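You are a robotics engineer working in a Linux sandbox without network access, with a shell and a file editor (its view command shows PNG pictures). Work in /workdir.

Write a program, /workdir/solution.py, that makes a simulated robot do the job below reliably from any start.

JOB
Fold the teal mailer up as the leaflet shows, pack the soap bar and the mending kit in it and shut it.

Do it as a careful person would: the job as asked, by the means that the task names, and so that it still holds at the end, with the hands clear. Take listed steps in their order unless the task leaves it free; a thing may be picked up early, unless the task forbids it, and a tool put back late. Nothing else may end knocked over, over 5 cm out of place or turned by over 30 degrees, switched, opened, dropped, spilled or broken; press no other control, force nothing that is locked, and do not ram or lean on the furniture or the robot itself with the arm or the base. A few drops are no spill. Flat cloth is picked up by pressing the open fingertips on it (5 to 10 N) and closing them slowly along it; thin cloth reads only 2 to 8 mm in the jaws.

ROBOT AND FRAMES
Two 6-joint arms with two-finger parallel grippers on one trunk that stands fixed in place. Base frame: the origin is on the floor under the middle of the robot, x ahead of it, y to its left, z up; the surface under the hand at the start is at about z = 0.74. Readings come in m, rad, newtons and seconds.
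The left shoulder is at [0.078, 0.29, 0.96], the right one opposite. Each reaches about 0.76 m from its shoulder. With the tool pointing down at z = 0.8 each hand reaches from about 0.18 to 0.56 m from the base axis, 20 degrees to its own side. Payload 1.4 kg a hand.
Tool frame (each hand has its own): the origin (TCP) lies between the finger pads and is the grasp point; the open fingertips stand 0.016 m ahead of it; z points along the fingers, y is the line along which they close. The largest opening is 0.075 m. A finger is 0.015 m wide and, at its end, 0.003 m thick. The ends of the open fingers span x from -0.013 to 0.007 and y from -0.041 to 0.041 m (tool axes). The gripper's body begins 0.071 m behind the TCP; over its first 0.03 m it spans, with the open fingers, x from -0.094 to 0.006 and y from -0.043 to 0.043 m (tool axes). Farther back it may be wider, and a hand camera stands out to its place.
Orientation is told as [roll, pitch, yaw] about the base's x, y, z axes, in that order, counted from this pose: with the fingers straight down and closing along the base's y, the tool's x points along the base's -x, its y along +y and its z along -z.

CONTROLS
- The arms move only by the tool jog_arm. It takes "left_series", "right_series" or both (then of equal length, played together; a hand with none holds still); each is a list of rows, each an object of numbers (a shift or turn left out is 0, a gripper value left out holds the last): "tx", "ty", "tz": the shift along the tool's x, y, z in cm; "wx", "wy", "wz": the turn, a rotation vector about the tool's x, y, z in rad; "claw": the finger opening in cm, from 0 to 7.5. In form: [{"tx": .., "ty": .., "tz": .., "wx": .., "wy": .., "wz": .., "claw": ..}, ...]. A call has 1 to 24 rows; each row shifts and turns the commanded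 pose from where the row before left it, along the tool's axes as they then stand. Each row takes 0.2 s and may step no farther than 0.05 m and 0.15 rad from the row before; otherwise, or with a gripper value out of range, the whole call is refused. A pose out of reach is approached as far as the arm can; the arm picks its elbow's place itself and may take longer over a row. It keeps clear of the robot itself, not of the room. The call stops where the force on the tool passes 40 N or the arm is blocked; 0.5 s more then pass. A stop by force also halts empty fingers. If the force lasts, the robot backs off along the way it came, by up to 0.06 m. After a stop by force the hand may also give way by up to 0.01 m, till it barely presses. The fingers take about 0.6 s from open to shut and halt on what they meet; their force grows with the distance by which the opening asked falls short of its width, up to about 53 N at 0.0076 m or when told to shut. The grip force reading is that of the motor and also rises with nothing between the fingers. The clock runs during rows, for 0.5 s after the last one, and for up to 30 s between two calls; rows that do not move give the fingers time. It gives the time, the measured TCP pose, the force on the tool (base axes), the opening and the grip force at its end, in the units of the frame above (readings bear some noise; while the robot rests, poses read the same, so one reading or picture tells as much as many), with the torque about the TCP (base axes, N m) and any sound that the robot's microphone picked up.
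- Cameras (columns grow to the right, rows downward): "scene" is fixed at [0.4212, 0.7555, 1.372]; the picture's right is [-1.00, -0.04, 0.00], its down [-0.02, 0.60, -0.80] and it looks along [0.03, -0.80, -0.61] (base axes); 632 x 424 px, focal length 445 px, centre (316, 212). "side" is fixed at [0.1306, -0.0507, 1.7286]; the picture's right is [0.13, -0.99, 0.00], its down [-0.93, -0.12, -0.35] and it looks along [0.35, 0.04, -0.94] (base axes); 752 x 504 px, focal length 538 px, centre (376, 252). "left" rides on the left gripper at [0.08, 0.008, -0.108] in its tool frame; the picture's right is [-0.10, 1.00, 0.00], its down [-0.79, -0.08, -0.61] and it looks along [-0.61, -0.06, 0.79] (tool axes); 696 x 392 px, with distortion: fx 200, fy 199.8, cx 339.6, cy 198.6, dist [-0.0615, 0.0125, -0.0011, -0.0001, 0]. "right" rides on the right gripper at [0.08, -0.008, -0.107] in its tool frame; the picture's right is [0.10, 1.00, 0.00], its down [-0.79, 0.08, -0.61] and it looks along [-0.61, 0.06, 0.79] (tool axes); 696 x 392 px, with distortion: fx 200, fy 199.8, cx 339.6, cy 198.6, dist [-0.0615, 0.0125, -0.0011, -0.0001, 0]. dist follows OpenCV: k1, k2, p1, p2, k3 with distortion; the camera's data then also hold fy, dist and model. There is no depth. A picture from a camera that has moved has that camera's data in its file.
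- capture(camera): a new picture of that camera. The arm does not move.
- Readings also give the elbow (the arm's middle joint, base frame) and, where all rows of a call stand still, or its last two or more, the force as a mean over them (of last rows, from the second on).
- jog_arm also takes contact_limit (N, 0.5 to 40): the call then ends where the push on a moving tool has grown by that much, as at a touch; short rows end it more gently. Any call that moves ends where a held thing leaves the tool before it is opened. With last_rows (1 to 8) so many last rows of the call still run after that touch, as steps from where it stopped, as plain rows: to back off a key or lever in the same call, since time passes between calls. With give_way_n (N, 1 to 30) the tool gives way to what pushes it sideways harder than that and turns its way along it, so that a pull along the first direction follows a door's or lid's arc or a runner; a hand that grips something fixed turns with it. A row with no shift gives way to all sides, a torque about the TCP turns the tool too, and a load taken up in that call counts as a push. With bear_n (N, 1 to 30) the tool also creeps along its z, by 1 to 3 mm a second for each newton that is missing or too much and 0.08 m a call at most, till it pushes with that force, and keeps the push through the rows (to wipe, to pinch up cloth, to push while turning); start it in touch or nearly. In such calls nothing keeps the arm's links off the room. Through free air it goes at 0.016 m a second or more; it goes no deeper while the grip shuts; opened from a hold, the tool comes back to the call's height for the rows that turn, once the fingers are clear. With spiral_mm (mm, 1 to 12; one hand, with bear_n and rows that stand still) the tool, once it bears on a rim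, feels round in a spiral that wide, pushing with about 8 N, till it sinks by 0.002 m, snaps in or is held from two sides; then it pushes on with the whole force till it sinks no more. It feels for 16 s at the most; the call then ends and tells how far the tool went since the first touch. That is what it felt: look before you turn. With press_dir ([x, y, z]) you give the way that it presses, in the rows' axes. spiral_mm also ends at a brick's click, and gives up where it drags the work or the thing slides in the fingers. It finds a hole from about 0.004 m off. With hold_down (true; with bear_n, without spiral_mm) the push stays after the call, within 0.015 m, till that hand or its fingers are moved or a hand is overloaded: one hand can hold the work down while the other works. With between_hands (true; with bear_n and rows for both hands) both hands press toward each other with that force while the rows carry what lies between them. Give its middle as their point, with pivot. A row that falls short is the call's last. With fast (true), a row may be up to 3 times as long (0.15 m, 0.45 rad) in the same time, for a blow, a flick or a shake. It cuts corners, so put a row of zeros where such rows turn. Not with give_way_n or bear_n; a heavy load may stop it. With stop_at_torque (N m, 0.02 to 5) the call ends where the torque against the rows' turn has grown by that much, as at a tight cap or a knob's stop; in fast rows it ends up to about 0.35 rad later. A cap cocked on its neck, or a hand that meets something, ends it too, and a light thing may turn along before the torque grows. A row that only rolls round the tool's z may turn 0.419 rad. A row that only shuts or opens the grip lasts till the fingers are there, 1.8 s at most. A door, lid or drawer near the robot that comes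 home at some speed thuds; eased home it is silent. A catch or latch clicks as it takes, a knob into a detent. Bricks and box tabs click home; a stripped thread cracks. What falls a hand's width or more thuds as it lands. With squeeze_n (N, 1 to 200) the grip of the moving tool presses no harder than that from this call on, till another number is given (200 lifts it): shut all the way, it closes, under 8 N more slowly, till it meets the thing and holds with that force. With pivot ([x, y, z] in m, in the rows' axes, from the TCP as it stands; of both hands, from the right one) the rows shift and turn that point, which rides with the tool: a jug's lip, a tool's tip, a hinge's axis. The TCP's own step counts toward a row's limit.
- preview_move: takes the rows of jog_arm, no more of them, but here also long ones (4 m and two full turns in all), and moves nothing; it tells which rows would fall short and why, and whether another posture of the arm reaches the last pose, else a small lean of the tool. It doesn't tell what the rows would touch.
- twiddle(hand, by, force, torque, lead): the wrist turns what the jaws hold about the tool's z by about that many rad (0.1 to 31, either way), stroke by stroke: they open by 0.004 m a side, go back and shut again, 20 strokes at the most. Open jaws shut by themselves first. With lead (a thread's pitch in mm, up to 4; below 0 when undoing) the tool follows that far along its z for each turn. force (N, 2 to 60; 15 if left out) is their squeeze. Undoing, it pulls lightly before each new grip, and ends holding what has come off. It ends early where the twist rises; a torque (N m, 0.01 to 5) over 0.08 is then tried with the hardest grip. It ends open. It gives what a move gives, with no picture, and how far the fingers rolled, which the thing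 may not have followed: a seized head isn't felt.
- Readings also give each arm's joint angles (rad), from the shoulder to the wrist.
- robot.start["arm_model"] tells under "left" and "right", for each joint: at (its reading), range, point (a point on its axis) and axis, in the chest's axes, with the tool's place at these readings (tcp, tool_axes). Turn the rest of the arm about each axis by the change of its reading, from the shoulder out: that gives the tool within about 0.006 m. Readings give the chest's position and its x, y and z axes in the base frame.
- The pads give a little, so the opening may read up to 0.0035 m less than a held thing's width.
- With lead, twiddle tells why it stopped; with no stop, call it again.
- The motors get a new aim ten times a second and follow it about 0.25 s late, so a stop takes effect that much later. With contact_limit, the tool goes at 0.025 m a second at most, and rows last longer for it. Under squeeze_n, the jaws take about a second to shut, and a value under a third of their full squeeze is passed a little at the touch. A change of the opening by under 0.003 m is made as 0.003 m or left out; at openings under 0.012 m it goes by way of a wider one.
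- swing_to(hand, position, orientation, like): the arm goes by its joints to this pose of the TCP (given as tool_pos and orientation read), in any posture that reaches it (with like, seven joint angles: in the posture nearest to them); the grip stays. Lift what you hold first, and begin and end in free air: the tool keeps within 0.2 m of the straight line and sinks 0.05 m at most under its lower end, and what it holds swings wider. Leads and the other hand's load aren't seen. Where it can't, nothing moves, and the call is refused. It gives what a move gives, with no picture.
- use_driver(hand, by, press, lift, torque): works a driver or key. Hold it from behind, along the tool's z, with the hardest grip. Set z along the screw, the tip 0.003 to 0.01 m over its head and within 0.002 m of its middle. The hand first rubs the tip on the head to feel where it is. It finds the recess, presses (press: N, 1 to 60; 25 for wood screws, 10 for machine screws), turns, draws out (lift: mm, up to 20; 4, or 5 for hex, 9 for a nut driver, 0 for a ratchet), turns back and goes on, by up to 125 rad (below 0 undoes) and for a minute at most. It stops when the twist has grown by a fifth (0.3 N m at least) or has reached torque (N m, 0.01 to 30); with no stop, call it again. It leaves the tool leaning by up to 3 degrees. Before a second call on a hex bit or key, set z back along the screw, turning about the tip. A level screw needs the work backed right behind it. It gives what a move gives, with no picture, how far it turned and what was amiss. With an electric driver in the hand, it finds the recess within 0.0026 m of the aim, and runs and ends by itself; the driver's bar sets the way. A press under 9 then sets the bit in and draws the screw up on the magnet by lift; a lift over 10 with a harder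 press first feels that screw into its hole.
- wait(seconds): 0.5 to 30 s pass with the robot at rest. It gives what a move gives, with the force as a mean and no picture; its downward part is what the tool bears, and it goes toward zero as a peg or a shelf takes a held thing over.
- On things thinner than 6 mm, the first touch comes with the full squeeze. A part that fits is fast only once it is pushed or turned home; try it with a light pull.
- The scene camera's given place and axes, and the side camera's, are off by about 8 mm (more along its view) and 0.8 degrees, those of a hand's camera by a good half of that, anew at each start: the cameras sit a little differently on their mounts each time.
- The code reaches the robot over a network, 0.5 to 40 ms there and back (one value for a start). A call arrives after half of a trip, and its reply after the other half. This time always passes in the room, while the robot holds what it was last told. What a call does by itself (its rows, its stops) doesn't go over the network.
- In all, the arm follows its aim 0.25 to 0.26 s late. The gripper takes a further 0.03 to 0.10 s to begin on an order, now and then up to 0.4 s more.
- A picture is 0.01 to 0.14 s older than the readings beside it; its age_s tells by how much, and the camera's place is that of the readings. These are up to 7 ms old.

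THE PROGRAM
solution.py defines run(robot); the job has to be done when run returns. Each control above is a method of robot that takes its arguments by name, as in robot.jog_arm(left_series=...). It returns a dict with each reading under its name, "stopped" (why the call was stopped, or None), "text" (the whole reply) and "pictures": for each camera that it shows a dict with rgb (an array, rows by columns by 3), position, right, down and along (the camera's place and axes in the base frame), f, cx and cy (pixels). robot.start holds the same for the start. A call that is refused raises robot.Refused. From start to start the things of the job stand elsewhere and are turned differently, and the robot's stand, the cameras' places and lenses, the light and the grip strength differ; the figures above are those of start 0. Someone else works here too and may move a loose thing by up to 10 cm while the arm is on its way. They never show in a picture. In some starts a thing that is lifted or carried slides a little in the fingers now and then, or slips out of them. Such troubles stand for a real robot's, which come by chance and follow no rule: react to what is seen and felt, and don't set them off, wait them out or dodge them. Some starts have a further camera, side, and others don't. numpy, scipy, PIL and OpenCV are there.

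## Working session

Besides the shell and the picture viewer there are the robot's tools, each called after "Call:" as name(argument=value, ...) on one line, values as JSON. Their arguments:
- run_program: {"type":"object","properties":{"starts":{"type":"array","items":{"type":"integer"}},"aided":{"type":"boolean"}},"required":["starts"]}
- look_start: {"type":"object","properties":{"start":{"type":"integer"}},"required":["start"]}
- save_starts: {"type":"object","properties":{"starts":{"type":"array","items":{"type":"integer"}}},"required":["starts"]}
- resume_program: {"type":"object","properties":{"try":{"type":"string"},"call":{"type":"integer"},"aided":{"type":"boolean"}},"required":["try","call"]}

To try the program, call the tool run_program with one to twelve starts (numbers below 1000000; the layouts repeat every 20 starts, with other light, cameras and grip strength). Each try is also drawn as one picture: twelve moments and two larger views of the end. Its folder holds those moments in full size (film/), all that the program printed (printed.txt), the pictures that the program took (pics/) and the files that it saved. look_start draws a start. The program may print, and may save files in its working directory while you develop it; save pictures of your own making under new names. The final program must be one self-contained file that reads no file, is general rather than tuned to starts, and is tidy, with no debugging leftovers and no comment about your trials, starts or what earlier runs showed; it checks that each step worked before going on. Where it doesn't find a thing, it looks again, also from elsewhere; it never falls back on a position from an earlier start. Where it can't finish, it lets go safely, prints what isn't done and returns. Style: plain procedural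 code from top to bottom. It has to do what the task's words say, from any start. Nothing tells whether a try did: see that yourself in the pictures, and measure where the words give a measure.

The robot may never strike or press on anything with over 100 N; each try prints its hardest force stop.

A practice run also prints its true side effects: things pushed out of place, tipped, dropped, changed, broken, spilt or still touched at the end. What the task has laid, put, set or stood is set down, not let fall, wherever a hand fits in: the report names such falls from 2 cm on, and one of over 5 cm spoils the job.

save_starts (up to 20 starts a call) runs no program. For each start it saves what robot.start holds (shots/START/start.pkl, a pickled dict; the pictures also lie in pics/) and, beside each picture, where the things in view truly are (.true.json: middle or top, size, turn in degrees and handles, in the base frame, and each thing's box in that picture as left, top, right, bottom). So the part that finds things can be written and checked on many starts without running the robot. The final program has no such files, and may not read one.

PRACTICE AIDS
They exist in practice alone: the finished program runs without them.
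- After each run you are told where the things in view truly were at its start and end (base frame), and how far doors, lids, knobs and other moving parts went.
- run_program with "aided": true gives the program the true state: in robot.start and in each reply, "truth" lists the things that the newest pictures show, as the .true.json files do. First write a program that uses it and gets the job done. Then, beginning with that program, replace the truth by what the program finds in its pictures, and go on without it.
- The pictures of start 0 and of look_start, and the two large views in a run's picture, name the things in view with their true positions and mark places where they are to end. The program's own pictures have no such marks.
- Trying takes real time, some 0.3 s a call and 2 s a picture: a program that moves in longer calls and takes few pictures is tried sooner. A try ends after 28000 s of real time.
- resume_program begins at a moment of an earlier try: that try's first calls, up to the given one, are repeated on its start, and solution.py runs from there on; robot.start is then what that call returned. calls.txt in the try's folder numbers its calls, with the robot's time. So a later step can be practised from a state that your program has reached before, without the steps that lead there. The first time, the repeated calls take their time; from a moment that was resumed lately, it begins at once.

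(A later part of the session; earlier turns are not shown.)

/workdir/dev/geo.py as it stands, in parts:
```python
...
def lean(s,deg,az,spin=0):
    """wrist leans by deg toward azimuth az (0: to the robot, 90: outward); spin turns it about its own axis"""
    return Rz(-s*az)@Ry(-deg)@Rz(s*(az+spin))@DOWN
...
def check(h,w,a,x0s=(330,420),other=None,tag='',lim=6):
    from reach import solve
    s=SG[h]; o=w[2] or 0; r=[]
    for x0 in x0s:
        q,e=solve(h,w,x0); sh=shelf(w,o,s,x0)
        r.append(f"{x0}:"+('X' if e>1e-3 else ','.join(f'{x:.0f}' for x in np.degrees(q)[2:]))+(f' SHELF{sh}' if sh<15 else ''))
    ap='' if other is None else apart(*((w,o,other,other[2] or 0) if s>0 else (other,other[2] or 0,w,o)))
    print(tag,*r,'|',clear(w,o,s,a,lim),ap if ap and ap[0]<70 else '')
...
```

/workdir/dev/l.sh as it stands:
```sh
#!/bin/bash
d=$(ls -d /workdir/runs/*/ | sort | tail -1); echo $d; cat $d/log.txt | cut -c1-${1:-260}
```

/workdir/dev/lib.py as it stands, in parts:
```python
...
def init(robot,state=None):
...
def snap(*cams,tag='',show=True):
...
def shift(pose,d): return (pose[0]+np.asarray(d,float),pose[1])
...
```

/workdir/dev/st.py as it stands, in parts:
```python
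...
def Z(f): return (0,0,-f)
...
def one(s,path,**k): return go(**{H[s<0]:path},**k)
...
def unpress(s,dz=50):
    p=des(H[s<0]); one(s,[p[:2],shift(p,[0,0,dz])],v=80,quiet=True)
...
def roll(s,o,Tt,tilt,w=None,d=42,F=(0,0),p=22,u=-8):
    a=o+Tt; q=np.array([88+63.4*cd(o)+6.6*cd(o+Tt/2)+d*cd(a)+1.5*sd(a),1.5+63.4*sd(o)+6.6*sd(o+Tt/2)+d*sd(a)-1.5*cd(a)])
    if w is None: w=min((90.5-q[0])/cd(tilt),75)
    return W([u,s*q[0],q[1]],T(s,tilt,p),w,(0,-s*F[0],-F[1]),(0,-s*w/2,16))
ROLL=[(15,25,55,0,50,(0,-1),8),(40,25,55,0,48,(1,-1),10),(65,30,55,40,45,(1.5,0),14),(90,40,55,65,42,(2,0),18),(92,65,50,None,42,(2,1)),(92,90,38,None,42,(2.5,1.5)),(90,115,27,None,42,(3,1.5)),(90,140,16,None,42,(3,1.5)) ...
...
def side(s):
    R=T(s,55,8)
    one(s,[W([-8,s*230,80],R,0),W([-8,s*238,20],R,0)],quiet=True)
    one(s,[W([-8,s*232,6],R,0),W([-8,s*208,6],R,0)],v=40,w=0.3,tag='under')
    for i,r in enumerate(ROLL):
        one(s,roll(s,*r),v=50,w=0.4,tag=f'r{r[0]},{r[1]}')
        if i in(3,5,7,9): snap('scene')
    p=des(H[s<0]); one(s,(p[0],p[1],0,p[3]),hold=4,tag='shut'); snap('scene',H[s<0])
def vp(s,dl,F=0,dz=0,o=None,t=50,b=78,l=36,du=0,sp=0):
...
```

```bash
cd /workdir; dev/l.sh 170
```

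```text
/workdir/runs/051_start0/
#61 press L-30,70,4 e-2,2,1 F0,0,-4 R-30,-72,2 e-2,-3,-1 F0,0,-4 | F=1 B=85 Lt=12 Li=7 Lbe=-33 Rt=15 Ri=2 Rfe=1 Rbe=-40 | b 0,0,1 y0 t0
#62 drag L66,88,4 e0,3,1 F3,-1,-6 R79,-55,3 e-1,-5,0 F3,2,-6 | B=80 Lt=12 Li=7 Lbe=-33 Rt=15 Ri=1 Rfe=1 Rbe=-34 | b 92,17,1 y3 t0
[441.  -3.  -3.]
#67 hold L-82,38,4 e-4,3,1 F1,0,-17 | B=79 Lt=12 Li=7 Rt=15 Ri=1 Rfe=1 Rbe=-34 B+lid~59 | b 0,0,2 y0 t0
#70 pinch R0,-195,30 e0,1,3 F0,0,-1 o2.3 | B=79 Lt=12 Li=7 Ro=1 Rt=26 Ri=9 Rfe=1 Rbe=-34 B+lid~59 | b 0,-1,1 y0 t0
#71 tw20 R-15,-195,47 e-2,1,3 F1,1,-1 o2.1 | F=20 B=79 Lo=2 Lt=12 Lbe=-33 Ro=2 Rt=27 Ri=8 Rfe=1 Rbe=-34 B+lid~79 | b -3,-1,20 y0 t20
#72 tw35 R-29,-195,55 e-4,1,2 F2,1,-1 o2.1 | F=34 B=79 Lo=3 Lt=12 Lbe=-33 Ro=2 Rt=26 Ri=8 Rfe=1 Rbe=-34 B+lid~93 | b -10,-2,32 y0 t35
#73 tw52 R-47,-195,58 e-5,1,-1 F2,1,0 o2.1 | F=51 B=83 Lo=3 Lt=12 Lbe=-33 Ro=2 Rt=27 Ri=8 Rfe=1 Rbe=-34 B+lid~114 | b -21,-2,44 y0 t52
#74 snap scene  F=51 B=83 Lo=3 Lt=12 Lbe=-33 Ro=2 Rt=27 Ri=8 Rfe=1 Rbe=-34 B+lid~114 | b -21,-2,44 y0 t52
#75 lower R-17,-194,48 e-3,2,3 F1,0,-1 o2.1 | F=21 B=83 Lo=3 Lt=12 Lbe=-33 Ro=2 Rt=26 Ri=8 Rfe=1 Rbe=-34 B+lid~84 | b -3,-1,21 y0 t21
#77 flat R-2,-195,32 e-1,1,3 F1,1,-1 o2.1 | F=21 B=83 Lt=12 Lbe=-33 Ro=2 Rt=26 Ri=8 Rfe=1 Rbe=-34 B+lid~64 | b 0,-3,3 y0 t1
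#79 out L-142,40,50 e-2,0,0 F1,0,-2 R-7,-131,101 e-2,-1,1 F0,1,-1 | F=21 B=82 lid=-20 Lt=12 Rt=16 Ri=2 Rfe=1 Rbe=-34 B+lid~62 | b -1,-1,1 y0 t0
#81 hold R7,-45,-1 e-7,-7,-4 F0,0,-20 | F=21 B=82 lid=-20 Lbe=-33 Rt=16 Ri=2 Rfe=1 Rbe=-34 B+lid~62 | b -1,-1,1 y0 t0
#82 under L-109,34,8 e-3,2,-3 F1,0,-1 | F=21 B=82 lid=-20 Lbe=-33 Rt=16 Ri=2 Rfe=1 Rbe=-34 B+lid~62 | b -1,-1,1 y0 t0
#83 f L-15,37,12 e-12,3,-4 F9,0,-30 | F=162 B=82 lid=-20 Lt=12 Lfe=-78 Lbe=-33 Rt=16 Rfe=-78 Rbe=-34 B+lid~62 | b 0,-1,1 y0 t0
#84 ease L-77,35,49 e-1,1,0 F0,0,-1 | F=88 B=82 lid=-20 Lt=12 Lfe=-40 Rt=16 Ri=2 Rfe=-40 Rbe=-34 B+lid~62 | b 0,-1,1 y0 t0
#86 snap scene  F=88 B=82 lid=-20 Lfe=-40 Lbe=-33 Rt=16 Ri=2 Rfe=-40 Rbe=-34 B+lid~62 | b 0,-1,1 y0 t0
#89 ear L-42,53,22 e-12,-5,0 F-1,0,0 | F=80 B=82 lid=-20 Lt=12 Lfe=166 Lbe=-33 Rt=16 Rfe=-40 Rbe=-34 B+lid~62 | b 0,0,1 y0 t0
#90 snap scene  F=80 B=82 lid=-20 Lt=12 Lfe=166 Lbe=-33 Rt=16 Rfe=-40 Rbe=-34 B+lid~62 | b 0,0,1 y0 t0
#91 ease L-30,110,21 e-3,0,-1 F0,0,0 | F=80 B=82 lid=-20 Lt=12 Li=7 Lfe=85 Lbe=-33 Rt=16 Rfe=-40 Rbe=-34 | b 0,0,1 y0 t0
#94 ear L41,65,28 e9,7,3 F1,-3,-1 | F=80 B=79 Lt=12 Li=7 Lfe=85 Lbe=147 Lw=13 Rt=16 Rfe=-40 Rbe=-34 B+lid~52 | b 0,0,1 y0 t0
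#95 snap scene  F=80 B=79 Lt=12 Li=7 Lfe=85 Lbe=147 Lw=13 Rt=16 Rfe=-40 Rbe=-34 B+lid~52 | b 0,0,1 y0 t0
#96 ease L30,110,24 e0,0,0 F-1,1,0 | F=80 B=79 Lt=12 Li=7 Lfe=85 Lbe=75 Lw=14 Rt=16 Rfe=-40 Rbe=-34 B+lid~55 | b 0,0,1 y0 t0
#101 hold L-5,41,3 e-5,3,0 F0,0,-19 | F=81 B=79 lid=-24 Lt=12 Lfe=85 Lbe=75 Lw=14 Rt=16 Ri=2 Rfe=-40 B+lid~55 | b 0,0,1 y0 t0
#103 ear R-47,-56,25 e-14,2,0 F-1,1,0 | F=70 B=79 lid=-24 Lt=12 Lfe=85 Lbe=75 Rt=16 Ri=2 Rfe=163 Rbe=-34 | b 0,0,1 y0 t0
#104 snap scene  F=70 B=79 lid=-24 Lt=12 Lfe=85 Lbe=75 Rt=16 Ri=2 Rfe=163 Rbe=-34 | b 0,0,1 y0 t0
#105 ease R-33,-111,25 e-3,-1,-1 F0,1,0 | F=70 B=79 lid=-24 Lt=12 Lfe=85 Lbe=75 Rt=16 Ri=2 Rfe=84 Rbe=-34 | b 0,0,1 y0 t0
#108 ear R43,-60,32 e9,-2,6 F2,2,-1 | F=70 B=63 lid=-24 Lt=12 Lfe=85 Lbe=75 Rt=16 Rfe=84 Rbe=142 B+lid~40 | b 0,0,1 y0 t0
#109 snap scene  F=70 B=63 lid=-24 Lt=12 Lfe=85 Lbe=75 Rt=16 Rfe=84 Rbe=142 B+lid~40 | b 0,0,1 y0 t0
#110 ease R31,-111,25 e0,-1,-1 F0,0,0 | F=70 B=65 Lt=12 Lfe=85 Lbe=75 Rt=16 Ri=2 Rfe=84 Rbe=72 B+lid~41 | b 0,0,1 y0 t0
#112 snap scene  F=70 B=65 Lt=12 Lfe=85 Lbe=75 Rt=16 Ri=2 Rfe=84 Rbe=72 B+lid~41 | b 0,0,1 y0 t0
```

View /workdir/v/m0.png

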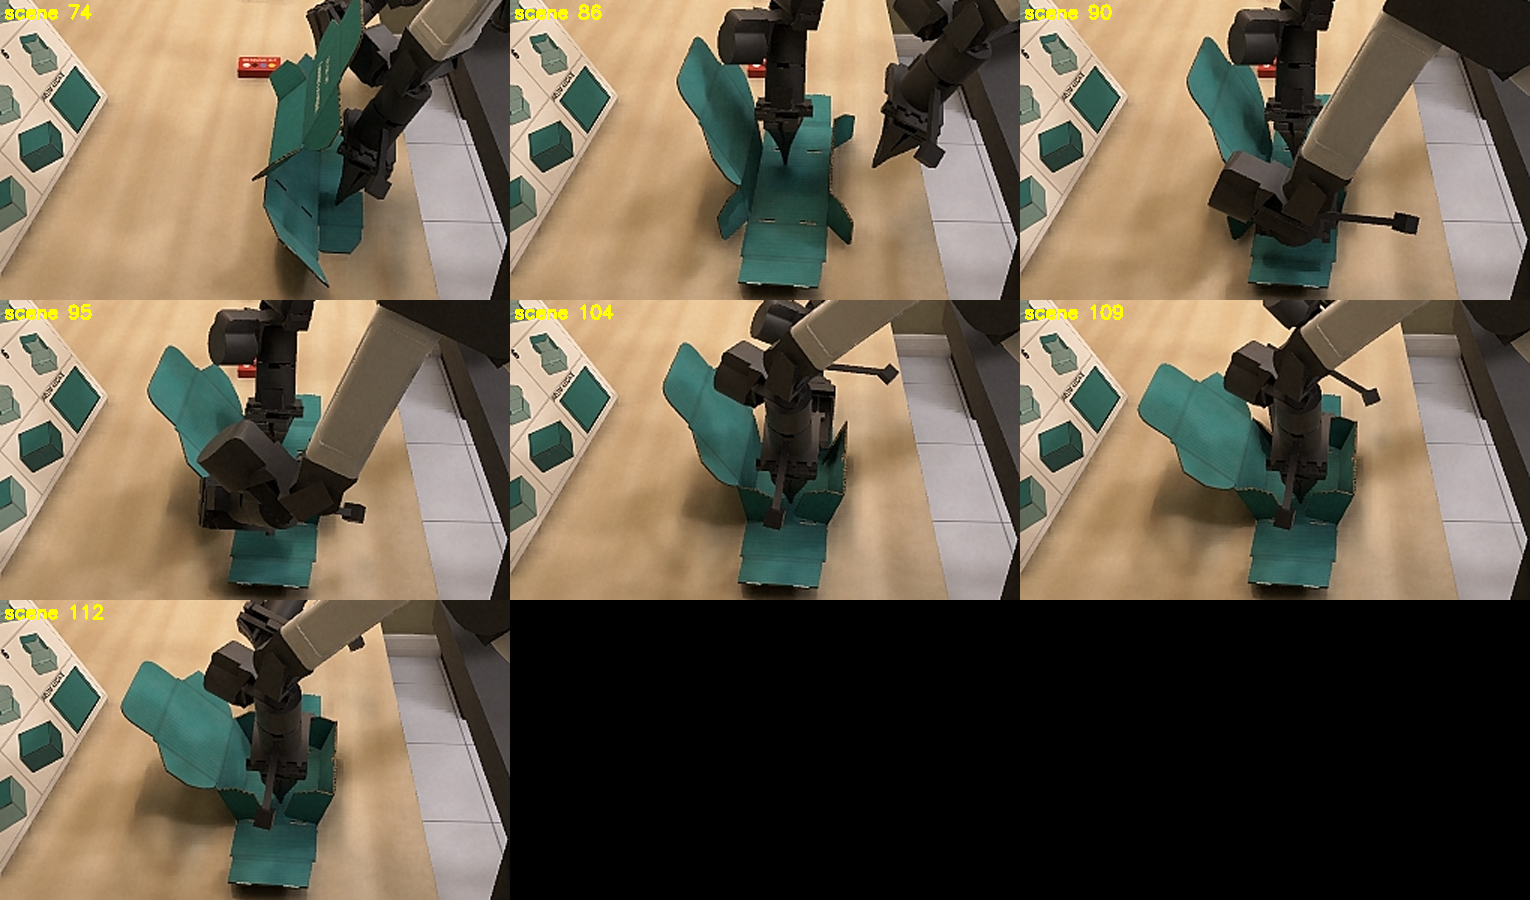

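```bash
cd /workdir; cat >> dev/st.py <<'E'
def nudge(s):
    for sg,t,p,h in((1,68,0,30),(-1,55,0,40)):
        if sg<0: R=lean(s,50,60,-60)
        else: R=T(s,t,p)
        Q=lambda u,v,f=0:W([sg*u,s*v,h],R,0,(-sg*f,0,0))
        one(s,[shift(Q(100,150),[0,0,20 if sg>0 else 40]),Q(95,110),Q(90,62)],quiet=True)
        one(s,[Q(70,62,1),Q(58,62,3)],v=40,hold=1,tag='nudge')
        one(s,[Q(70,62),Q(90,62)],v=30,tag='ease'); one(s,[Q(95,110),shift(Q(80,160),[0,0,30])],quiet=True)
E
cat > dev/r7.py <<'E'
from st import *
init(None,('051_start0',112)); s=-1
for sg,R,h in((1,T(s,68,0),30),(-1,lean(s,50,60,-60),40),(-1,T(s,55,0),40),(-1,T(s,55,-10),40)):
  for u,v,wa in((90,62,65),(60,62,90)):
    a=dict(F=wa,B=wa,lid=-24,Rfe=84,Rbe=72,Rt=15)
    check('right',W([sg*u,s*v,h],R,0),a,(400,440),W([0,38,3],lean(1,25,90,-90),0),tag=f'{sg} {u}',lim=10)
for r in ROLL:
    a=dict(F=90,B=90,lid=-24,Rfe=90,Rbe=90,Ro=r[0],Rt=r[1]/2,Ri=r[1]/2); w=roll(s,*r)
    check('right',w,a,(400,440),W([0,38,3],lean(1,25,90,-90),0),tag=f'{r[:3]} o{w[2]:.0f}',lim=6)
E
cd dev; python r7.py
```

```text
1 90 400:78,17,23,21 440:58,29,23,20 | f/B 5, f/Rbe 5, f/Rw 10, g/B 4, g/Rbe 5, g/Rw 5, body/Rw -5 
1 60 400:90,9,24,22 440:74,20,23,21 | f/B -2, f/Rbe -2, g/B -1, g/Rbe -1, body/Rw -1 
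-1 90 400:156,-39,72,-16 440:148,-34,68,-20 | f/F 3, g/F 8 
-1 60 400:150,-35,69,-19 440:141,-30,66,-22 | f/F -1, g/F 4, f/Rfe 7, g/Rfe 7 (56, 'body/g-1')
-1 90 400:134,-10,38,28 440:123,-1,38,25 | f/F -5, f/Rfe -4, g/F -3, g/Rfe -2 
-1 60 400:125,-3,38,25 440:114,5,37,23 | f/F -4, f/Rfe -4, g/F -4, g/Rfe -5 
-1 90 400:120,14,35,15 440:108,23,34,12 | f/F -5, f/Rfe -3, g/F -3, g/Rfe -6 
-1 60 400:111,20,35,12 440:98,30,34,10 | f/F -4, f/Rfe -4, g/F -4, g/Rfe -5, g/Rbe 7 
(15, 25, 55) o0 400:114,24,35,-2 440:103,28,35,-1 | f/Ri -4 
(40, 25, 55) o0 400:120,17,36,10 440:108,22,36,10 | f/Ri -2 
(65, 30, 55) o40 400:128,-1,39,24 440:117,4,39,24 | f/Ri -2 
(90, 40, 55) o65 400:134,-22,46,39 440:123,-16,45,37 | f/Ri -1, f/Ro 4 (40, 'g-1/f1')
(92, 65, 50) o72 400:137,-28,55,41 440:126,-21,54,40 | f/Ri -1, f/Rbe 5, f/Rfe 1, f/Ro 1 (34, 'g-1/f1')
(92, 90, 38) o65 400:132,-15,67,37 440:122,-10,65,35 | f/Ri -1, f/Rbe 4, f/Rfe 2, f/Ro 1 (39, 'g-1/f1')
(90, 115, 27) o52 400:127,-5,78,35 440:117,-0,76,33 | f/Ri -1, f/Rbe 5, f/Rfe 2, f/Ro 1 (43, 'g-1/g1')
(90, 140, 16) o38 400:122,4,88,34 440:112,8,87,31 | f/Ri -0, f/Rbe 4, f/Rfe 2, f/Ro 1, g/Ro 6 (41, 'body/body')
(90, 160, 8) o25 400:118,10,95,33 440:108,14,94,30 | f/Ri -0, g/Ri 4, f/Rbe 4, f/Rfe 3, f/Ro 1, g/Ro 4 (35, 'g-1/body')
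(90, 176, 3) o14 400:115,14,100,33 440:105,18,99,30 | f/Rbe 4, f/Rfe 4, f/Rt 4, f/Ri -0, g/Rfe 5, g/Rt 1, g/Ri 0, f/Ro 1, g/Ro 2 (32, 'g-1/body')
```

```bash
cd /workdir; cat > solution.py <<'E'
import sys; sys.path.insert(0,'/workdir/dev')
from st import *
def run(robot):
    init(robot,('051_start0',112)); nudge(-1); side(-1)
E
sed -i "s/one(s,(p\[0\],p\[1\],0,p\[3\]),hold=4,tag='shut'); snap('scene',H\[s<0\])/one(s,(p[0],p[1],0,p[3]),hold=4,tag='shut',squeeze_n=20); snap(H[s>0])/; s/if i in(3,5,7,9): snap('scene')/if i in(5,7,9): snap(H[s>0])/" dev/st.py
```

```text
(no output)
```

Call:
resume_program(try="051_start0", call=112, aided=true)

```text
start 0: the program ran to its end; ended at 243 s after 25 calls; force stops 0; side effects: mailer is still touched; mailer right side is still touched; mailer right inner is still touched; picture: runs/052_start0/film.png
truly, at the start (base frame, m): teal mailer middle [0.369, -0.019, 0.741], turned -100.0 degrees; soap bar middle [0.449, 0.33, 0.749], turned 41.0 degrees; teal mailer inside top [0.373, -0.02, 0.743], turned -100.0 degrees; mending kit middle [0.491, -0.334, 0.749], turned -180.0 degrees; teal mailer right outer wall middle [0.347, -0.137, 0.741], turned to -0.0 degrees (shut 90.0, open 0.0); teal mailer right front ear middle [0.266, -0.111, 0.741], turned to -0.0 degrees (shut 90.0, open 0.0); teal mailer right wall top middle [0.341, -0.171, 0.741], turned to 0.0 degrees (shut 90.0, open 0.0); teal mailer right inner wall middle [0.335, -0.205, 0.741], turned to 0.0 degrees (shut 90.0, open 0.0); teal mailer left front ear middle [0.306, 0.103, 0.741], turned to -0.0 degrees (shut 90.0, open 0.0); teal mailer right back ear middle [0.432, -0.141, 0.741], turned to 0.0 degrees (shut 90.0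, open 0.0); teal mailer front wall middle [0.285, -0.004, 0.741], turned to 0.0 degrees (shut 90.0, open 0.0); teal mailer left wall top middle [0.397, 0.133, 0.741], turned to 0.0 degrees (shut 90.0, open 0.0); teal mailer left outer wall middle [0.391, 0.099, 0.741], turned to -0.0 degrees (shut 90.0, open 0.0); teal mailer left inner wall middle [0.403, 0.167, 0.741], turned to 0.0 degrees (shut 90.0, open 0.0); teal mailer back wall middle [0.453, -0.035, 0.741], turned to -0.0 degrees (shut 90.0, open 0.0); teal mailer right lid wing middle [0.518, -0.148, 0.741], turned to 0.0 degrees (shut 90.0, open 0.0)
truly, at the end (base frame, m): teal mailer middle [0.441, -0.004, 0.741], turned -93.0 degrees; soap bar middle [0.449, 0.33, 0.749], turned 41.0 degrees; mending kit middle [0.491, -0.334, 0.749], turned -180.0 degrees; teal mailer right inner wall middle [0.437, -0.086, 0.777], turned to 118.1 degrees (shut 90.0, open 0.0); teal mailer right outer wall middle [0.436, -0.092, 0.773], turned to 90.3 degrees (shut 90.0, open 0.0); teal mailer right wall top middle [0.437, -0.089, 0.806], turned to 61.5 degrees (shut 90.0, open 0.0); teal mailer right front ear middle [0.405, -0.087, 0.773], turned to 89.8 degrees (shut 90.0, open 0.0); teal mailer right back ear middle [0.472, -0.091, 0.775], turned to 89.9 degrees (shut 90.0, open 0.0); teal mailer left front ear middle [0.414, 0.085, 0.773], turned to 84.9 degrees (shut 90.0, open 0.0); teal mailer left back ear middle [0.483, 0.085, 0.775], turned to 74.9 degrees (shut 90.0, open 0.0); teal mailer front wall middle [0.386, -0.001, 0.773], turned to 86.9 degrees (shut 90.0, open 0.0); teal mailer left outer wall middle [0.448, 0.116, 0.742], turned to 0.0 degrees (shut 90.0, open 0.0); teal mailer back wall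 middle [0.501, -0.007, 0.773], turned to 79.9 degrees (shut 90.0, open 0.0); teal mailer left wall top middle [0.45, 0.151, 0.742], turned to 11.9 degrees (shut 90.0, open 0.0); teal mailer right lid wing middle [0.529, -0.109, 0.848], turned to -1.2 degrees (shut 90.0, open 0.0); teal mailer lid middle [0.534, -0.009, 0.848], turned to -21.5 degrees (shut 90.0, open 0.0)
truly, parts that move: teal mailer right outer wall turns from 90 (shut) to 0 (open) degrees: -0 at the start, -0 to 90.4 on the way, 90.3 at the end; teal mailer right front ear turns from 90 (shut) to 0 (open) degrees: -0 at the start, -78.5 to 162.9 on the way, 89.8 at the end; teal mailer right wall top turns from 90 (shut) to 0 (open) degrees: 0 at the start, 0 to 71.3 on the way, 61.5 at the end; teal mailer right inner wall turns from 90 (shut) to 0 (open) degrees: 0 at the start, 0 to 118.1 on the way, 118.1 at the end; teal mailer left front ear turns from 90 (shut) to 0 (open) degrees: -0 at the start, -78.5 to 166 on the way, 84.9 at the end; teal mailer right back ear turns from 90 (shut) to 0 (open) degrees: 0 at the start, -40.5 to 142.5 on the way, 89.9 at the end; teal mailer front wall turns from 90 (shut) to 0 (open) degrees: 0 at the start, 0 to 161.5 on the way, 86.9 at the end; teal mailer left wall top turns from 90 (shut) to 0 (open) degrees: 0 at the start, 0 to 12.3 on the way, 11.9 at the end
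```

```bash
cd /workdir; dev/l.sh 170
```

```text
/workdir/runs/052_start0/
#114 nudge R60,-64,31 e2,-2,1 F-4,0,0 | F=70 B=93 lid=-22 Lt=12 Lfe=85 Lbe=75 Rt=15 Ri=2 Rfe=84 Rbe=72 Rw=-1 B+lid~71 | b 0,0,1 y0 t0
#115 ease R90,-64,30 e0,-2,0 F0,0,1 | F=70 B=90 lid=-22 Lt=12 Lfe=85 Lbe=75 Lw=14 Rt=15 Rfe=84 Rbe=72 Rw=-1 B+lid~68 | b 0,0,1 y0 t0
#118 nudge R-56,-62,42 e2,0,2 F4,1,-3 | F=92 B=90 lid=-22 Lt=12 Lfe=85 Lbe=75 Lw=14 Rt=15 Ri=2 Rfe=84 Rbe=72 B+lid~68 | b 0,0,1 y0 t0
#119 ease R-92,-65,41 e-2,-3,1 F2,4,-5 | F=88 B=90 lid=-22 Lt=12 Li=7 Lfe=85 Lbe=75 Lw=14 Rt=15 Rfe=84 Rbe=72 B+lid~68 | b 0,0,1 y0 t0
#122 under R-10,-209,5 e-2,-1,-1 F1,1,0 | F=88 B=90 lid=-22 Lt=12 Lfe=85 Lbe=75 Lw=14 Rt=15 Ri=2 Rfe=84 Rbe=72 B+lid~68 | b 0,0,1 y0 t0
#123 r15,25 R-11,-196,53 e-3,-1,1 F1,1,0 | F=88 B=89 lid=-22 Lt=12 Lfe=85 Lbe=75 Lw=14 Ro=13 Rt=25 Ri=6 Rfe=84 Rbe=72 B+lid~68 | b 0,0,1 y0 t0
#124 r40,25 R-10,-162,93 e-2,0,3 F1,2,0 | F=88 B=83 lid=-22 Lt=12 Lfe=85 Lbe=75 Ro=34 Rt=30 Ri=8 Rfe=84 Rbe=74 Rw=-1 B+lid~61 | b 0,0,1 y0 t0
#125 r65,30 R-11,-124,96 e-3,1,2 F0,2,-1 o39.6 | F=87 B=78 lid=-22 Lt=12 Lfe=85 Lbe=75 Ro=59 Rt=32 Ri=9 Rfe=86 Rbe=80 Rw=-1 B+lid~57 | b 0,0,1 y0 t0
#126 r90,40 R-11,-75,83 e-3,4,5 F1,2,-1 o64.6 | F=87 B=78 lid=-22 Lt=12 Lfe=85 Lbe=75 Ro=89 Rt=30 Ri=8 Rfe=89 Rbe=89 Rw=-1 B+lid~56 | b 0,0,1 y0 t0
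#127 r92,65 R-10,-66,64 e-2,1,4 F1,4,-4 o73.1 | F=87 B=78 lid=-22 Lt=12 Lfe=85 Lbe=75 Ro=90 Rt=43 Ri=18 Rfe=90 Rbe=92 Rw=-1 B+lid~56 | b 0,0,1 y0 t0
#128 r92,90 R-9,-63,54 e-1,2,5 F1,3,-4 o65.3 | F=87 B=78 lid=-22 Lt=12 Lfe=85 Lbe=75 Ro=90 Rt=64 Ri=20 Rfe=90 Rbe=94 Rw=-1 B+lid~57 | b 0,0,1 y0 t0
#129 snap left  F=87 B=78 lid=-22 Lt=12 Lfe=85 Lbe=75 Ro=90 Rt=64 Ri=20 Rfe=90 Rbe=94 Rw=-1 B+lid~57 | b 0,0,1 y0 t0
#130 r90,115 R-9,-64,46 e-1,3,6 F2,4,-5 o52.2 | F=87 B=79 lid=-22 Lt=12 Lfe=85 Lbe=75 Ro=90 Rt=71 Ri=34 Rfe=90 Rbe=96 Rw=-1 B+lid~57 | b 0,0,1 y0 t0
#131 r90,140 R-8,-68,38 e0,5,7 F2,4,-6 o38.4 | F=87 B=79 lid=-22 Lt=12 Lfe=85 Lbe=75 Ro=90 Rt=70 Ri=62 Rfe=90 Rbe=96 Rw=-1 B+lid~57 | b 0,0,1 y0 t0
#132 snap left  F=87 B=79 lid=-22 Lt=12 Lfe=85 Lbe=75 Ro=90 Rt=70 Ri=62 Rfe=90 Rbe=96 Rw=-1 B+lid~57 | b 0,0,1 y0 t0
#133 r90,160 R-8,-72,33 e0,6,8 F1,3,-5 o25.8 | F=87 B=79 lid=-22 Lt=12 Lfe=85 Lbe=75 Ro=90 Rt=66 Ri=87 Rfe=90 Rbe=94 Rw=-1 B+lid~57 | b 0,0,1 y0 t0
#134 r90,176 R-7,-78,31 e1,5,8 F1,3,-5 o12.6 | F=87 B=79 lid=-22 Lt=12 Lfe=85 Lbe=75 Ro=90 Rt=65 Ri=108 Rfe=90 Rbe=91 Rw=-1 B+lid~58 | b 0,0,1 y0 t0
#135 snap left  F=87 B=79 lid=-22 Lt=12 Lfe=85 Lbe=75 Ro=90 Rt=65 Ri=108 Rfe=90 Rbe=91 Rw=-1 B+lid~58 | b 0,0,1 y0 t0
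#136 shut R-7,-80,31 e1,4,8 F2,4,-5 o9.2 | F=87 B=80 lid=-22 Lt=12 Lfe=85 Lbe=75 Ro=90 Rt=62 Ri=118 Rfe=90 Rbe=90 Rw=-1 B+lid~59 | b 0,0,1 y0 t0
#137 snap left  F=87 B=80 lid=-22 Lt=12 Lfe=85 Lbe=75 Ro=90 Rt=62 Ri=118 Rfe=90 Rbe=90 Rw=-1 B+lid~59 | b 0,0,1 y0 t0
```

View /workdir/v/m0.png

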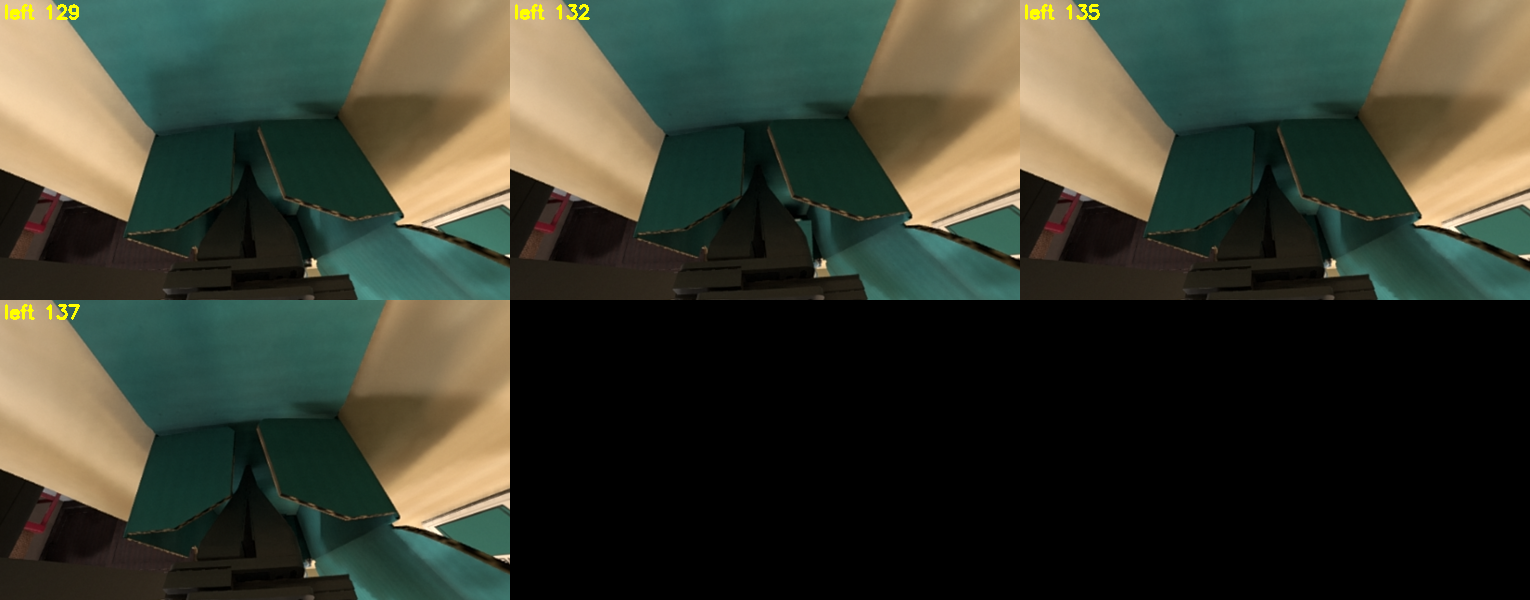

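```bash
cd /workdir; cat > solution.py <<'E'
import sys; sys.path.insert(0,'/workdir/dev')
from st import *
def run(robot):
    init(robot,('052_start0',137)); p=des('right')
    for f in(8,14,20,26): go(right=W(at(now('right')),p[1],0,Z(f)),v=40,hold=2,tag=f'down{f}')
    go(right=W(at(now('right')),p[1],0),v=40,hold=1,tag='relax')
    go(rc=20,hold=3,tag='open'); go(rc=40,hold=3,tag='open')
E
```

```text
(no output)
```

Call:
resume_program(try="052_start0", call=137, aided=true)

```text
start 0: the program ran to its end; ended at 254 s after 7 calls; force stops 0; side effects: mailer is still touched; mailer right inner is still touched; picture: runs/053_start0/film.png
truly, at the start (base frame, m): teal mailer middle [0.369, -0.019, 0.741], turned -100.0 degrees; soap bar middle [0.449, 0.33, 0.749], turned 41.0 degrees; teal mailer inside top [0.373, -0.02, 0.743], turned -100.0 degrees; mending kit middle [0.491, -0.334, 0.749], turned -180.0 degrees; teal mailer right outer wall middle [0.347, -0.137, 0.741], turned to -0.0 degrees (shut 90.0, open 0.0); teal mailer right front ear middle [0.266, -0.111, 0.741], turned to -0.0 degrees (shut 90.0, open 0.0); teal mailer right wall top middle [0.341, -0.171, 0.741], turned to 0.0 degrees (shut 90.0, open 0.0); teal mailer right inner wall middle [0.335, -0.205, 0.741], turned to 0.0 degrees (shut 90.0, open 0.0); teal mailer left front ear middle [0.306, 0.103, 0.741], turned to -0.0 degrees (shut 90.0, open 0.0); teal mailer right back ear middle [0.432, -0.141, 0.741], turned to 0.0 degrees (shut 90.0, open 0.0); teal mailer front wall middle [0.285, -0.004, 0.741], turned to 0.0 degrees (shut 90.0, open 0.0); teal mailer left wall top middle [0.397, 0.133, 0.741], turned to 0.0 degrees (shut 90.0,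 open 0.0); teal mailer left outer wall middle [0.391, 0.099, 0.741], turned to -0.0 degrees (shut 90.0, open 0.0); teal mailer left inner wall middle [0.403, 0.167, 0.741], turned to 0.0 degrees (shut 90.0, open 0.0); teal mailer back wall middle [0.453, -0.035, 0.741], turned to -0.0 degrees (shut 90.0, open 0.0); teal mailer right lid wing middle [0.518, -0.148, 0.741], turned to 0.0 degrees (shut 90.0, open 0.0)
truly, at the end (base frame, m): teal mailer middle [0.441, -0.004, 0.741], turned -93.0 degrees; soap bar middle [0.449, 0.33, 0.749], turned 41.0 degrees; teal mailer inside top [0.445, -0.004, 0.743], turned -93.0 degrees; mending kit middle [0.491, -0.334, 0.749], turned -180.0 degrees; teal mailer right front ear middle [0.405, -0.087, 0.773], turned to 89.3 degrees (shut 90.0, open 0.0); teal mailer right outer wall middle [0.436, -0.093, 0.773], turned to 88.8 degrees (shut 90.0, open 0.0); teal mailer right inner wall middle [0.437, -0.075, 0.78], turned to 102.7 degrees (shut 90.0, open 0.0); teal mailer right wall top middle [0.437, -0.091, 0.807], turned to 54.6 degrees (shut 90.0, open 0.0); teal mailer right back ear middle [0.472, -0.091, 0.775], turned to 89.2 degrees (shut 90.0, open 0.0); teal mailer left front ear middle [0.414, 0.085, 0.773], turned to 84.9 degrees (shut 90.0, open 0.0); teal mailer left back ear middle [0.483, 0.085, 0.775], turned to 74.9 degrees (shut 90.0, open 0.0); teal mailer front wall middle [0.386, -0.001, 0.773], turned to 86.9 degrees (shut 90.0, open 0.0); teal mailer left outer wall middle [0.448, 0.116, 0.742], turned to 0.0 degrees (shut 90.0, open 0.0); teal mailer back wall middle [0.5, -0.007, 0.773], turned to 80.9 degrees (shut 90.0, open 0.0); teal mailer left wall top middle [0.45, 0.151, 0.742], turned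 to 11.9 degrees (shut 90.0, open 0.0); teal mailer right lid wing middle [0.527, -0.109, 0.849], turned to -1.2 degrees (shut 90.0, open 0.0)
truly, parts that move: teal mailer right outer wall turns from 90 (shut) to 0 (open) degrees: -0 at the start, -0 to 90.4 on the way, 88.8 at the end; teal mailer right front ear turns from 90 (shut) to 0 (open) degrees: -0 at the start, -0 to 90.2 on the way, 89.3 at the end; teal mailer right wall top turns from 90 (shut) to 0 (open) degrees: 0 at the start, 0 to 71.3 on the way, 54.6 at the end; teal mailer right inner wall turns from 90 (shut) to 0 (open) degrees: 0 at the start, 0 to 118.4 on the way, 102.7 at the end; teal mailer left front ear turns from 90 (shut) to 0 (open) degrees: -0 at the start, -0 to 84.9 on the way, 84.9 at the end; teal mailer right back ear turns from 90 (shut) to 0 (open) degrees: 0 at the start, 0 to 96.4 on the way, 89.2 at the end; teal mailer front wall turns from 90 (shut) to 0 (open) degrees: 0 at the start, 0 to 92.5 on the way, 86.9 at the end; teal mailer left wall top turns from 90 (shut) to 0 (open) degrees: 0 at the start, 0 to 11.9 on the way, 11.9 at the end
```

```bash
cd /workdir; dev/l.sh 190
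```

```text
/workdir/runs/053_start0/
#138 down8 R-8,-82,31 e0,-2,0 F0,0,-8 o9.2 | F=87 B=80 Lt=12 Lfe=85 Lbe=75 Ro=90 Rt=61 Ri=118 Rfe=90 Rbe=90 Rw=-1 B+lid~59 | b 0,0,1 y0 t0
#139 down14 R-8,-84,29 e0,-2,-2 F-1,0,-13 o9.2 | F=87 B=80 Lt=12 Lfe=85 Lbe=75 Ro=90 Rt=61 Ri=118 Rfe=90 Rbe=90 Rw=-1 B+lid~59 | b 0,0,1 y0 t0
#140 down20 R-11,-86,26 e-3,-2,-3 F-1,0,-19 o9.2 | F=87 B=81 Lt=12 Lfe=85 Lbe=75 Ro=90 Rt=62 Ri=118 Rfe=90 Rbe=90 Rw=-1 B+lid~59 | b 0,0,1 y0 t0
#141 down26 R-13,-86,22 e-1,0,-5 F-1,-1,-24 o9.4 | F=87 B=81 Lt=12 Lfe=85 Lbe=75 Ro=90 Rt=62 Ri=117 Rfe=90 Rbe=90 Rw=-1 B+lid~59 | b 0,0,1 y0 t0
#142 relax R-6,-83,26 e6,3,5 F-1,0,-1 o9.2 | F=87 B=81 Lt=12 Lfe=85 Lbe=75 Ro=90 Rt=63 Ri=117 Rfe=90 Rbe=90 Rw=-1 B+lid~59 | b 0,0,1 y0 t0
#143 open R-8,-81,25 e5,5,3 F-1,-1,0 o20.5 | F=87 B=81 Lt=12 Lfe=85 Lbe=75 Ro=90 Rt=58 Ri=110 Rfe=89 Rbe=89 Rw=-1 B+lid~59 | b 0,0,1 y0 t0
#144 open R-10,-82,23 e3,5,2 F-1,-1,1 o40.5 | F=87 B=81 Lt=12 Lfe=85 Lbe=75 Ro=89 Rt=55 Ri=103 Rfe=89 Rbe=89 Rw=-1 B+lid~59 | b 0,0,1 y0 t0
```

```bash
cd /workdir; cat > solution.py <<'E'
import sys; sys.path.insert(0,'/workdir/dev')
from st import *
def run(robot):
    init(robot,('052_start0',137)); p=des('right'); q=at(now('right'))
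    go(right=W(q,p[1],14,Z(4)),v=40,hold=2,tag='ease')
    unpress(1,80); go(left=[W([0,150,110],lean(1,35,90,-50),0),W([60,190,80],T(1,60,0),0)],quiet=True)
    nudge(1)
    go(right=W(q,p[1],0,Z(6)),v=40,hold=4,tag='shut')
    for f in(12,20): go(right=W(at(now('right')),p[1],0,Z(f)),v=40,hold=2,tag=f'down{f}')
    go(right=W(at(now('right')),p[1],0),v=40,hold=1,tag='relax')
    go(rc=20,hold=3,tag='open'); go(rc=40,hold=3,tag='open'); snap('scene')
E
```

```text
(no output)
```

Call:
resume_program(try="052_start0", call=137, aided=true)

```text
start 0: the program ran to its end; ended at 252 s after 3 calls; force stops 0; side effects: mailer right side is still touched; mailer right inner is still touched; picture: runs/054_start0/film.png
truly, at the start (base frame, m): teal mailer middle [0.369, -0.019, 0.741], turned -100.0 degrees; soap bar middle [0.449, 0.33, 0.749], turned 41.0 degrees; teal mailer inside top [0.373, -0.02, 0.743], turned -100.0 degrees; mending kit middle [0.491, -0.334, 0.749], turned -180.0 degrees; teal mailer right outer wall middle [0.347, -0.137, 0.741], turned to -0.0 degrees (shut 90.0, open 0.0); teal mailer right front ear middle [0.266, -0.111, 0.741], turned to -0.0 degrees (shut 90.0, open 0.0); teal mailer right wall top middle [0.341, -0.171, 0.741], turned to 0.0 degrees (shut 90.0, open 0.0); teal mailer right inner wall middle [0.335, -0.205, 0.741], turned to 0.0 degrees (shut 90.0, open 0.0); teal mailer left front ear middle [0.306, 0.103, 0.741], turned to -0.0 degrees (shut 90.0, open 0.0); teal mailer right back ear middle [0.432, -0.141, 0.741], turned to 0.0 degrees (shut 90.0, open 0.0); teal mailer front wall middle [0.285, -0.004, 0.741], turned to 0.0 degrees (shut 90.0, open 0.0); teal mailer left wall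 top middle [0.397, 0.133, 0.741], turned to 0.0 degrees (shut 90.0, open 0.0); teal mailer left outer wall middle [0.391, 0.099, 0.741], turned to -0.0 degrees (shut 90.0, open 0.0); teal mailer left inner wall middle [0.403, 0.167, 0.741], turned to 0.0 degrees (shut 90.0, open 0.0); teal mailer back wall middle [0.453, -0.035, 0.741], turned to -0.0 degrees (shut 90.0, open 0.0); teal mailer right lid wing middle [0.518, -0.148, 0.741], turned to 0.0 degrees (shut 90.0, open 0.0)
truly, at the end (base frame, m): teal mailer middle [0.44, -0.005, 0.741], turned -93.0 degrees; soap bar middle [0.449, 0.33, 0.749], turned 41.0 degrees; teal mailer inside top [0.444, -0.005, 0.743], turned -93.0 degrees; mending kit middle [0.491, -0.334, 0.749], turned -180.0 degrees; teal mailer right inner wall middle [0.435, -0.083, 0.778], turned to 114.9 degrees (shut 90.0, open 0.0); teal mailer right outer wall middle [0.435, -0.093, 0.773], turned to 89.9 degrees (shut 90.0, open 0.0); teal mailer right front ear middle [0.403, -0.088, 0.773], turned to 89.5 degrees (shut 90.0, open 0.0); teal mailer right wall top middle [0.435, -0.09, 0.806], turned to 56.3 degrees (shut 90.0, open 0.0); teal mailer right back ear middle [0.47, -0.092, 0.775], turned to 89.5 degrees (shut 90.0, open 0.0); teal mailer front wall middle [0.384, -0.002, 0.773], turned to 86.9 degrees (shut 90.0, open 0.0); teal mailer left inner wall middle [0.451, 0.182, 0.753], turned to 6.8 degrees (shut 90.0, open 0.0); teal mailer left lid wing middle [0.533, 0.089, 0.852], turned to 14.0 degrees (shut 90.0, open 0.0); teal mailer back wall middle [0.499, -0.009, 0.773], turned to 80.3 degrees (shut 90.0, open 0.0); teal mailer left wall top middle [0.449, 0.149, 0.742], turned to 11.9 degrees (shut 90.0, open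 0.0); teal mailer right lid wing middle [0.526, -0.111, 0.848], turned to -1.2 degrees (shut 90.0, open 0.0); teal mailer left back ear middle [0.482, 0.084, 0.775], turned to 74.9 degrees (shut 90.0, open 0.0)
truly, parts that move: teal mailer right outer wall turns from 90 (shut) to 0 (open) degrees: -0 at the start, -0 to 90.3 on the way, 89.9 at the end; teal mailer right front ear turns from 90 (shut) to 0 (open) degrees: -0 at the start, -0 to 89.8 on the way, 89.5 at the end; teal mailer right wall top turns from 90 (shut) to 0 (open) degrees: 0 at the start, 0 to 61.5 on the way, 56.3 at the end; teal mailer right inner wall turns from 90 (shut) to 0 (open) degrees: 0 at the start, 0 to 118.1 on the way, 114.9 at the end; teal mailer left front ear turns from 90 (shut) to 0 (open) degrees: -0 at the start, -0 to 84.9 on the way, 84.9 at the end; teal mailer right back ear turns from 90 (shut) to 0 (open) degrees: 0 at the start, 0 to 89.9 on the way, 89.5 at the end; teal mailer front wall turns from 90 (shut) to 0 (open) degrees: 0 at the start, 0 to 86.9 on the way, 86.9 at the end; teal mailer left wall top turns from 90 (shut) to 0 (open) degrees: 0 at the start, 0 to 11.9 on the way, 11.9 at the end
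```

```bash
cd /workdir; dev/l.sh 190
```

```text
/workdir/runs/054_start0/
#138 ease R-8,-80,32 e-1,-1,1 F0,0,-4 o14.3 | F=87 B=80 Lt=12 Lfe=85 Lbe=75 Ro=90 Rt=56 Ri=116 Rfe=90 Rbe=90 Rw=-1 B+lid~59 | b 0,0,1 y0 t0
UNREACHABLE left 0 0.004311415855404972 [ -2.9  91.6   9.4  87.4  27.7 -11.5]
```

```bash
cd /workdir; sed -i 's/W(\[60,190,80\],T(1,60,0),0)/W([50,180,80],T(1,60,10),0)/' solution.py; sed -i 's/((1,68,0,30),(-1,55,0,40))/((1,68,5,30),(-1,55,0,40))/' dev/st.py
```

```text
(no output)
```

Call:
resume_program(try="052_start0", call=137, aided=true)

```text
start 0: the program ran to its end; ended at 280 s after 18 calls; force stops 0; side effects: mailer right inner is still touched; picture: runs/055_start0/film.png
truly, at the start (base frame, m): teal mailer middle [0.369, -0.019, 0.741], turned -100.0 degrees; soap bar middle [0.449, 0.33, 0.749], turned 41.0 degrees; teal mailer inside top [0.373, -0.02, 0.743], turned -100.0 degrees; mending kit middle [0.491, -0.334, 0.749], turned -180.0 degrees; teal mailer right outer wall middle [0.347, -0.137, 0.741], turned to -0.0 degrees (shut 90.0, open 0.0); teal mailer right front ear middle [0.266, -0.111, 0.741], turned to -0.0 degrees (shut 90.0, open 0.0); teal mailer right wall top middle [0.341, -0.171, 0.741], turned to 0.0 degrees (shut 90.0, open 0.0); teal mailer right inner wall middle [0.335, -0.205, 0.741], turned to 0.0 degrees (shut 90.0, open 0.0); teal mailer left front ear middle [0.306, 0.103, 0.741], turned to -0.0 degrees (shut 90.0, open 0.0); teal mailer right back ear middle [0.432, -0.141, 0.741], turned to 0.0 degrees (shut 90.0, open 0.0); teal mailer front wall middle [0.285, -0.004, 0.741], turned to 0.0 degrees (shut 90.0, open 0.0); teal mailer left wall top middle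 [0.397, 0.133, 0.741], turned to 0.0 degrees (shut 90.0, open 0.0); teal mailer left outer wall middle [0.391, 0.099, 0.741], turned to -0.0 degrees (shut 90.0, open 0.0); teal mailer left inner wall middle [0.403, 0.167, 0.741], turned to 0.0 degrees (shut 90.0, open 0.0); teal mailer back wall middle [0.453, -0.035, 0.741], turned to -0.0 degrees (shut 90.0, open 0.0); teal mailer right lid wing middle [0.518, -0.148, 0.741], turned to 0.0 degrees (shut 90.0, open 0.0)
truly, at the end (base frame, m): teal mailer middle [0.431, -0.017, 0.741], turned -92.0 degrees; soap bar middle [0.449, 0.33, 0.749], turned 41.0 degrees; teal mailer inside top [0.435, -0.017, 0.743], turned -92.0 degrees; mending kit middle [0.491, -0.334, 0.749], turned -180.0 degrees; teal mailer right inner wall middle [0.428, -0.086, 0.782], turned to 99.8 degrees (shut 90.0, open 0.0); teal mailer right outer wall middle [0.427, -0.106, 0.773], turned to 88.3 degrees (shut 90.0, open 0.0); teal mailer right front ear middle [0.397, -0.101, 0.772], turned to 89.4 degrees (shut 90.0, open 0.0); teal mailer right wall top middle [0.427, -0.104, 0.807], turned to 51.3 degrees (shut 90.0, open 0.0); teal mailer right back ear middle [0.463, -0.104, 0.775], turned to 89.1 degrees (shut 90.0, open 0.0); teal mailer front wall middle [0.377, -0.015, 0.773], turned to 90.1 degrees (shut 90.0, open 0.0); teal mailer left inner wall middle [0.438, 0.17, 0.752], turned to 6.5 degrees (shut 90.0, open 0.0); teal mailer back wall middle [0.49, -0.019, 0.773], turned to 80.7 degrees (shut 90.0, open 0.0); teal mailer left wall top middle [0.437, 0.138, 0.742], turned to 11.5 degrees (shut 90.0, open 0.0); teal mailer left front ear middle [0.404, 0.071, 0.772], turned to 84.7 degrees (shut 90.0, open 0.0);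 teal mailer right lid wing middle [0.518, -0.121, 0.849], turned to -1.1 degrees (shut 90.0, open 0.0); teal mailer left outer wall middle [0.436, 0.103, 0.741], turned to -0.0 degrees (shut 90.0, open 0.0)
truly, parts that move: teal mailer right outer wall turns from 90 (shut) to 0 (open) degrees: -0 at the start, -0 to 90.4 on the way, 88.3 at the end; teal mailer right front ear turns from 90 (shut) to 0 (open) degrees: -0 at the start, -0 to 89.9 on the way, 89.4 at the end; teal mailer right wall top turns from 90 (shut) to 0 (open) degrees: 0 at the start, 0 to 61.5 on the way, 51.3 at the end; teal mailer right inner wall turns from 90 (shut) to 0 (open) degrees: 0 at the start, 0 to 120 on the way, 99.8 at the end; teal mailer left front ear turns from 90 (shut) to 0 (open) degrees: -0 at the start, -0 to 84.9 on the way, 84.7 at the end; teal mailer right back ear turns from 90 (shut) to 0 (open) degrees: 0 at the start, 0 to 89.9 on the way, 89.1 at the end; teal mailer front wall turns from 90 (shut) to 0 (open) degrees: 0 at the start, 0 to 91.4 on the way, 90.1 at the end; teal mailer left wall top turns from 90 (shut) to 0 (open) degrees: 0 at the start, 0 to 11.9 on the way, 11.5 at the end
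```

```bash
cd /workdir; dev/l.sh 190
```

```text
/workdir/runs/055_start0/
#138 ease R-8,-80,32 e0,0,1 F0,0,-4 o14.5 | F=87 B=80 Lt=12 Lfe=85 Lbe=75 Ro=90 Rt=56 Ri=115 Rfe=90 Rbe=90 Rw=-1 B+lid~59 | b 0,0,1 y0 t0
#142 nudge L48,61,25 e-10,-1,-5 F-2,0,0 | F=87 B=80 Lt=12 Lfe=85 Lbe=75 Lw=14 Ro=90 Rt=57 Ri=116 Rfe=90 Rbe=90 B+lid~59 | b -14,-5,1 y5 t0
#143 ease L89,61,32 e-1,-1,2 F0,0,0 | F=87 B=80 lid=-22 Lbe=75 Lw=14 Ro=90 Rt=57 Ri=116 Rfe=90 Rbe=90 Rw=-1 B+lid~59 | b -14,-5,1 y5 t0
#146 nudge L-41,62,49 e16,0,9 F0,0,1 | F=91 B=80 Lt=12 Lfe=85 Lbe=75 Ro=90 Rt=58 Ri=117 Rfe=90 Rbe=90 Rw=-1 B+lid~59 | b 6,-7,2 y-9 t0
#147 ease L-91,61,41 e-1,-1,1 F0,1,2 | F=91 B=80 lid=-22 Lt=12 Lfe=85 Lbe=75 Ro=90 Rt=58 Ri=117 Rfe=90 Rbe=90 Rw=-1 B+lid~59 | b 6,-7,2 y-8 t0
#149 shut R-16,-87,29 e-8,-8,-2 F1,1,-7 o8.5 | F=91 B=81 Lt=12 Li=7 Lfe=85 Ro=90 Rt=60 Ri=120 Rfe=90 Rbe=90 Rw=-1 B+lid~59 | b -7,-4,3 y0 t1
#150 down12 R-16,-90,28 e0,-3,-2 F-1,0,-11 o8.5 | F=91 B=81 Lt=12 Li=7 Lfe=85 Ro=90 Rt=60 Ri=120 Rfe=90 Rbe=90 Rw=-1 B+lid~59 | b -7,-4,6 y0 t3
#151 down20 R-20,-93,25 e-4,-3,-3 F-1,0,-19 o8.5 | F=91 B=81 Lt=12 Li=7 Lfe=85 Ro=90 Rt=60 Ri=120 Rfe=90 Rbe=90 Rw=-1 B+lid~59 | b -7,-4,6 y0 t3
#152 relax R-15,-91,30 e4,3,5 F0,0,-1 o8.5 | F=91 B=81 Lt=12 Li=7 Lfe=85 Ro=90 Rt=60 Ri=119 Rfe=90 Rbe=90 Rw=-1 B+lid~60 | b -8,-5,8 y0 t4
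#153 open R-17,-92,29 e3,2,4 F0,0,-1 o20.0 | F=90 B=81 Lt=12 Li=6 Lfe=85 Ro=89 Rt=55 Ri=110 Rfe=90 Rbe=89 Rw=-1 B+lid~59 | b -9,-13,1 y1 t0
#154 open R-17,-91,29 e3,2,4 F0,0,-1 o40.0 | F=90 B=81 Lt=12 Li=6 Lfe=85 Ro=88 Rt=51 Ri=100 Rfe=89 Rbe=89 Rw=-1 B+lid~59 | b -9,-14,1 y1 t0
#155 snap scene  F=90 B=81 Lt=12 Li=6 Lfe=85 Ro=88 Rt=51 Ri=100 Rfe=89 Rbe=89 Rw=-1 B+lid~59 | b -9,-14,1 y1 t0
```

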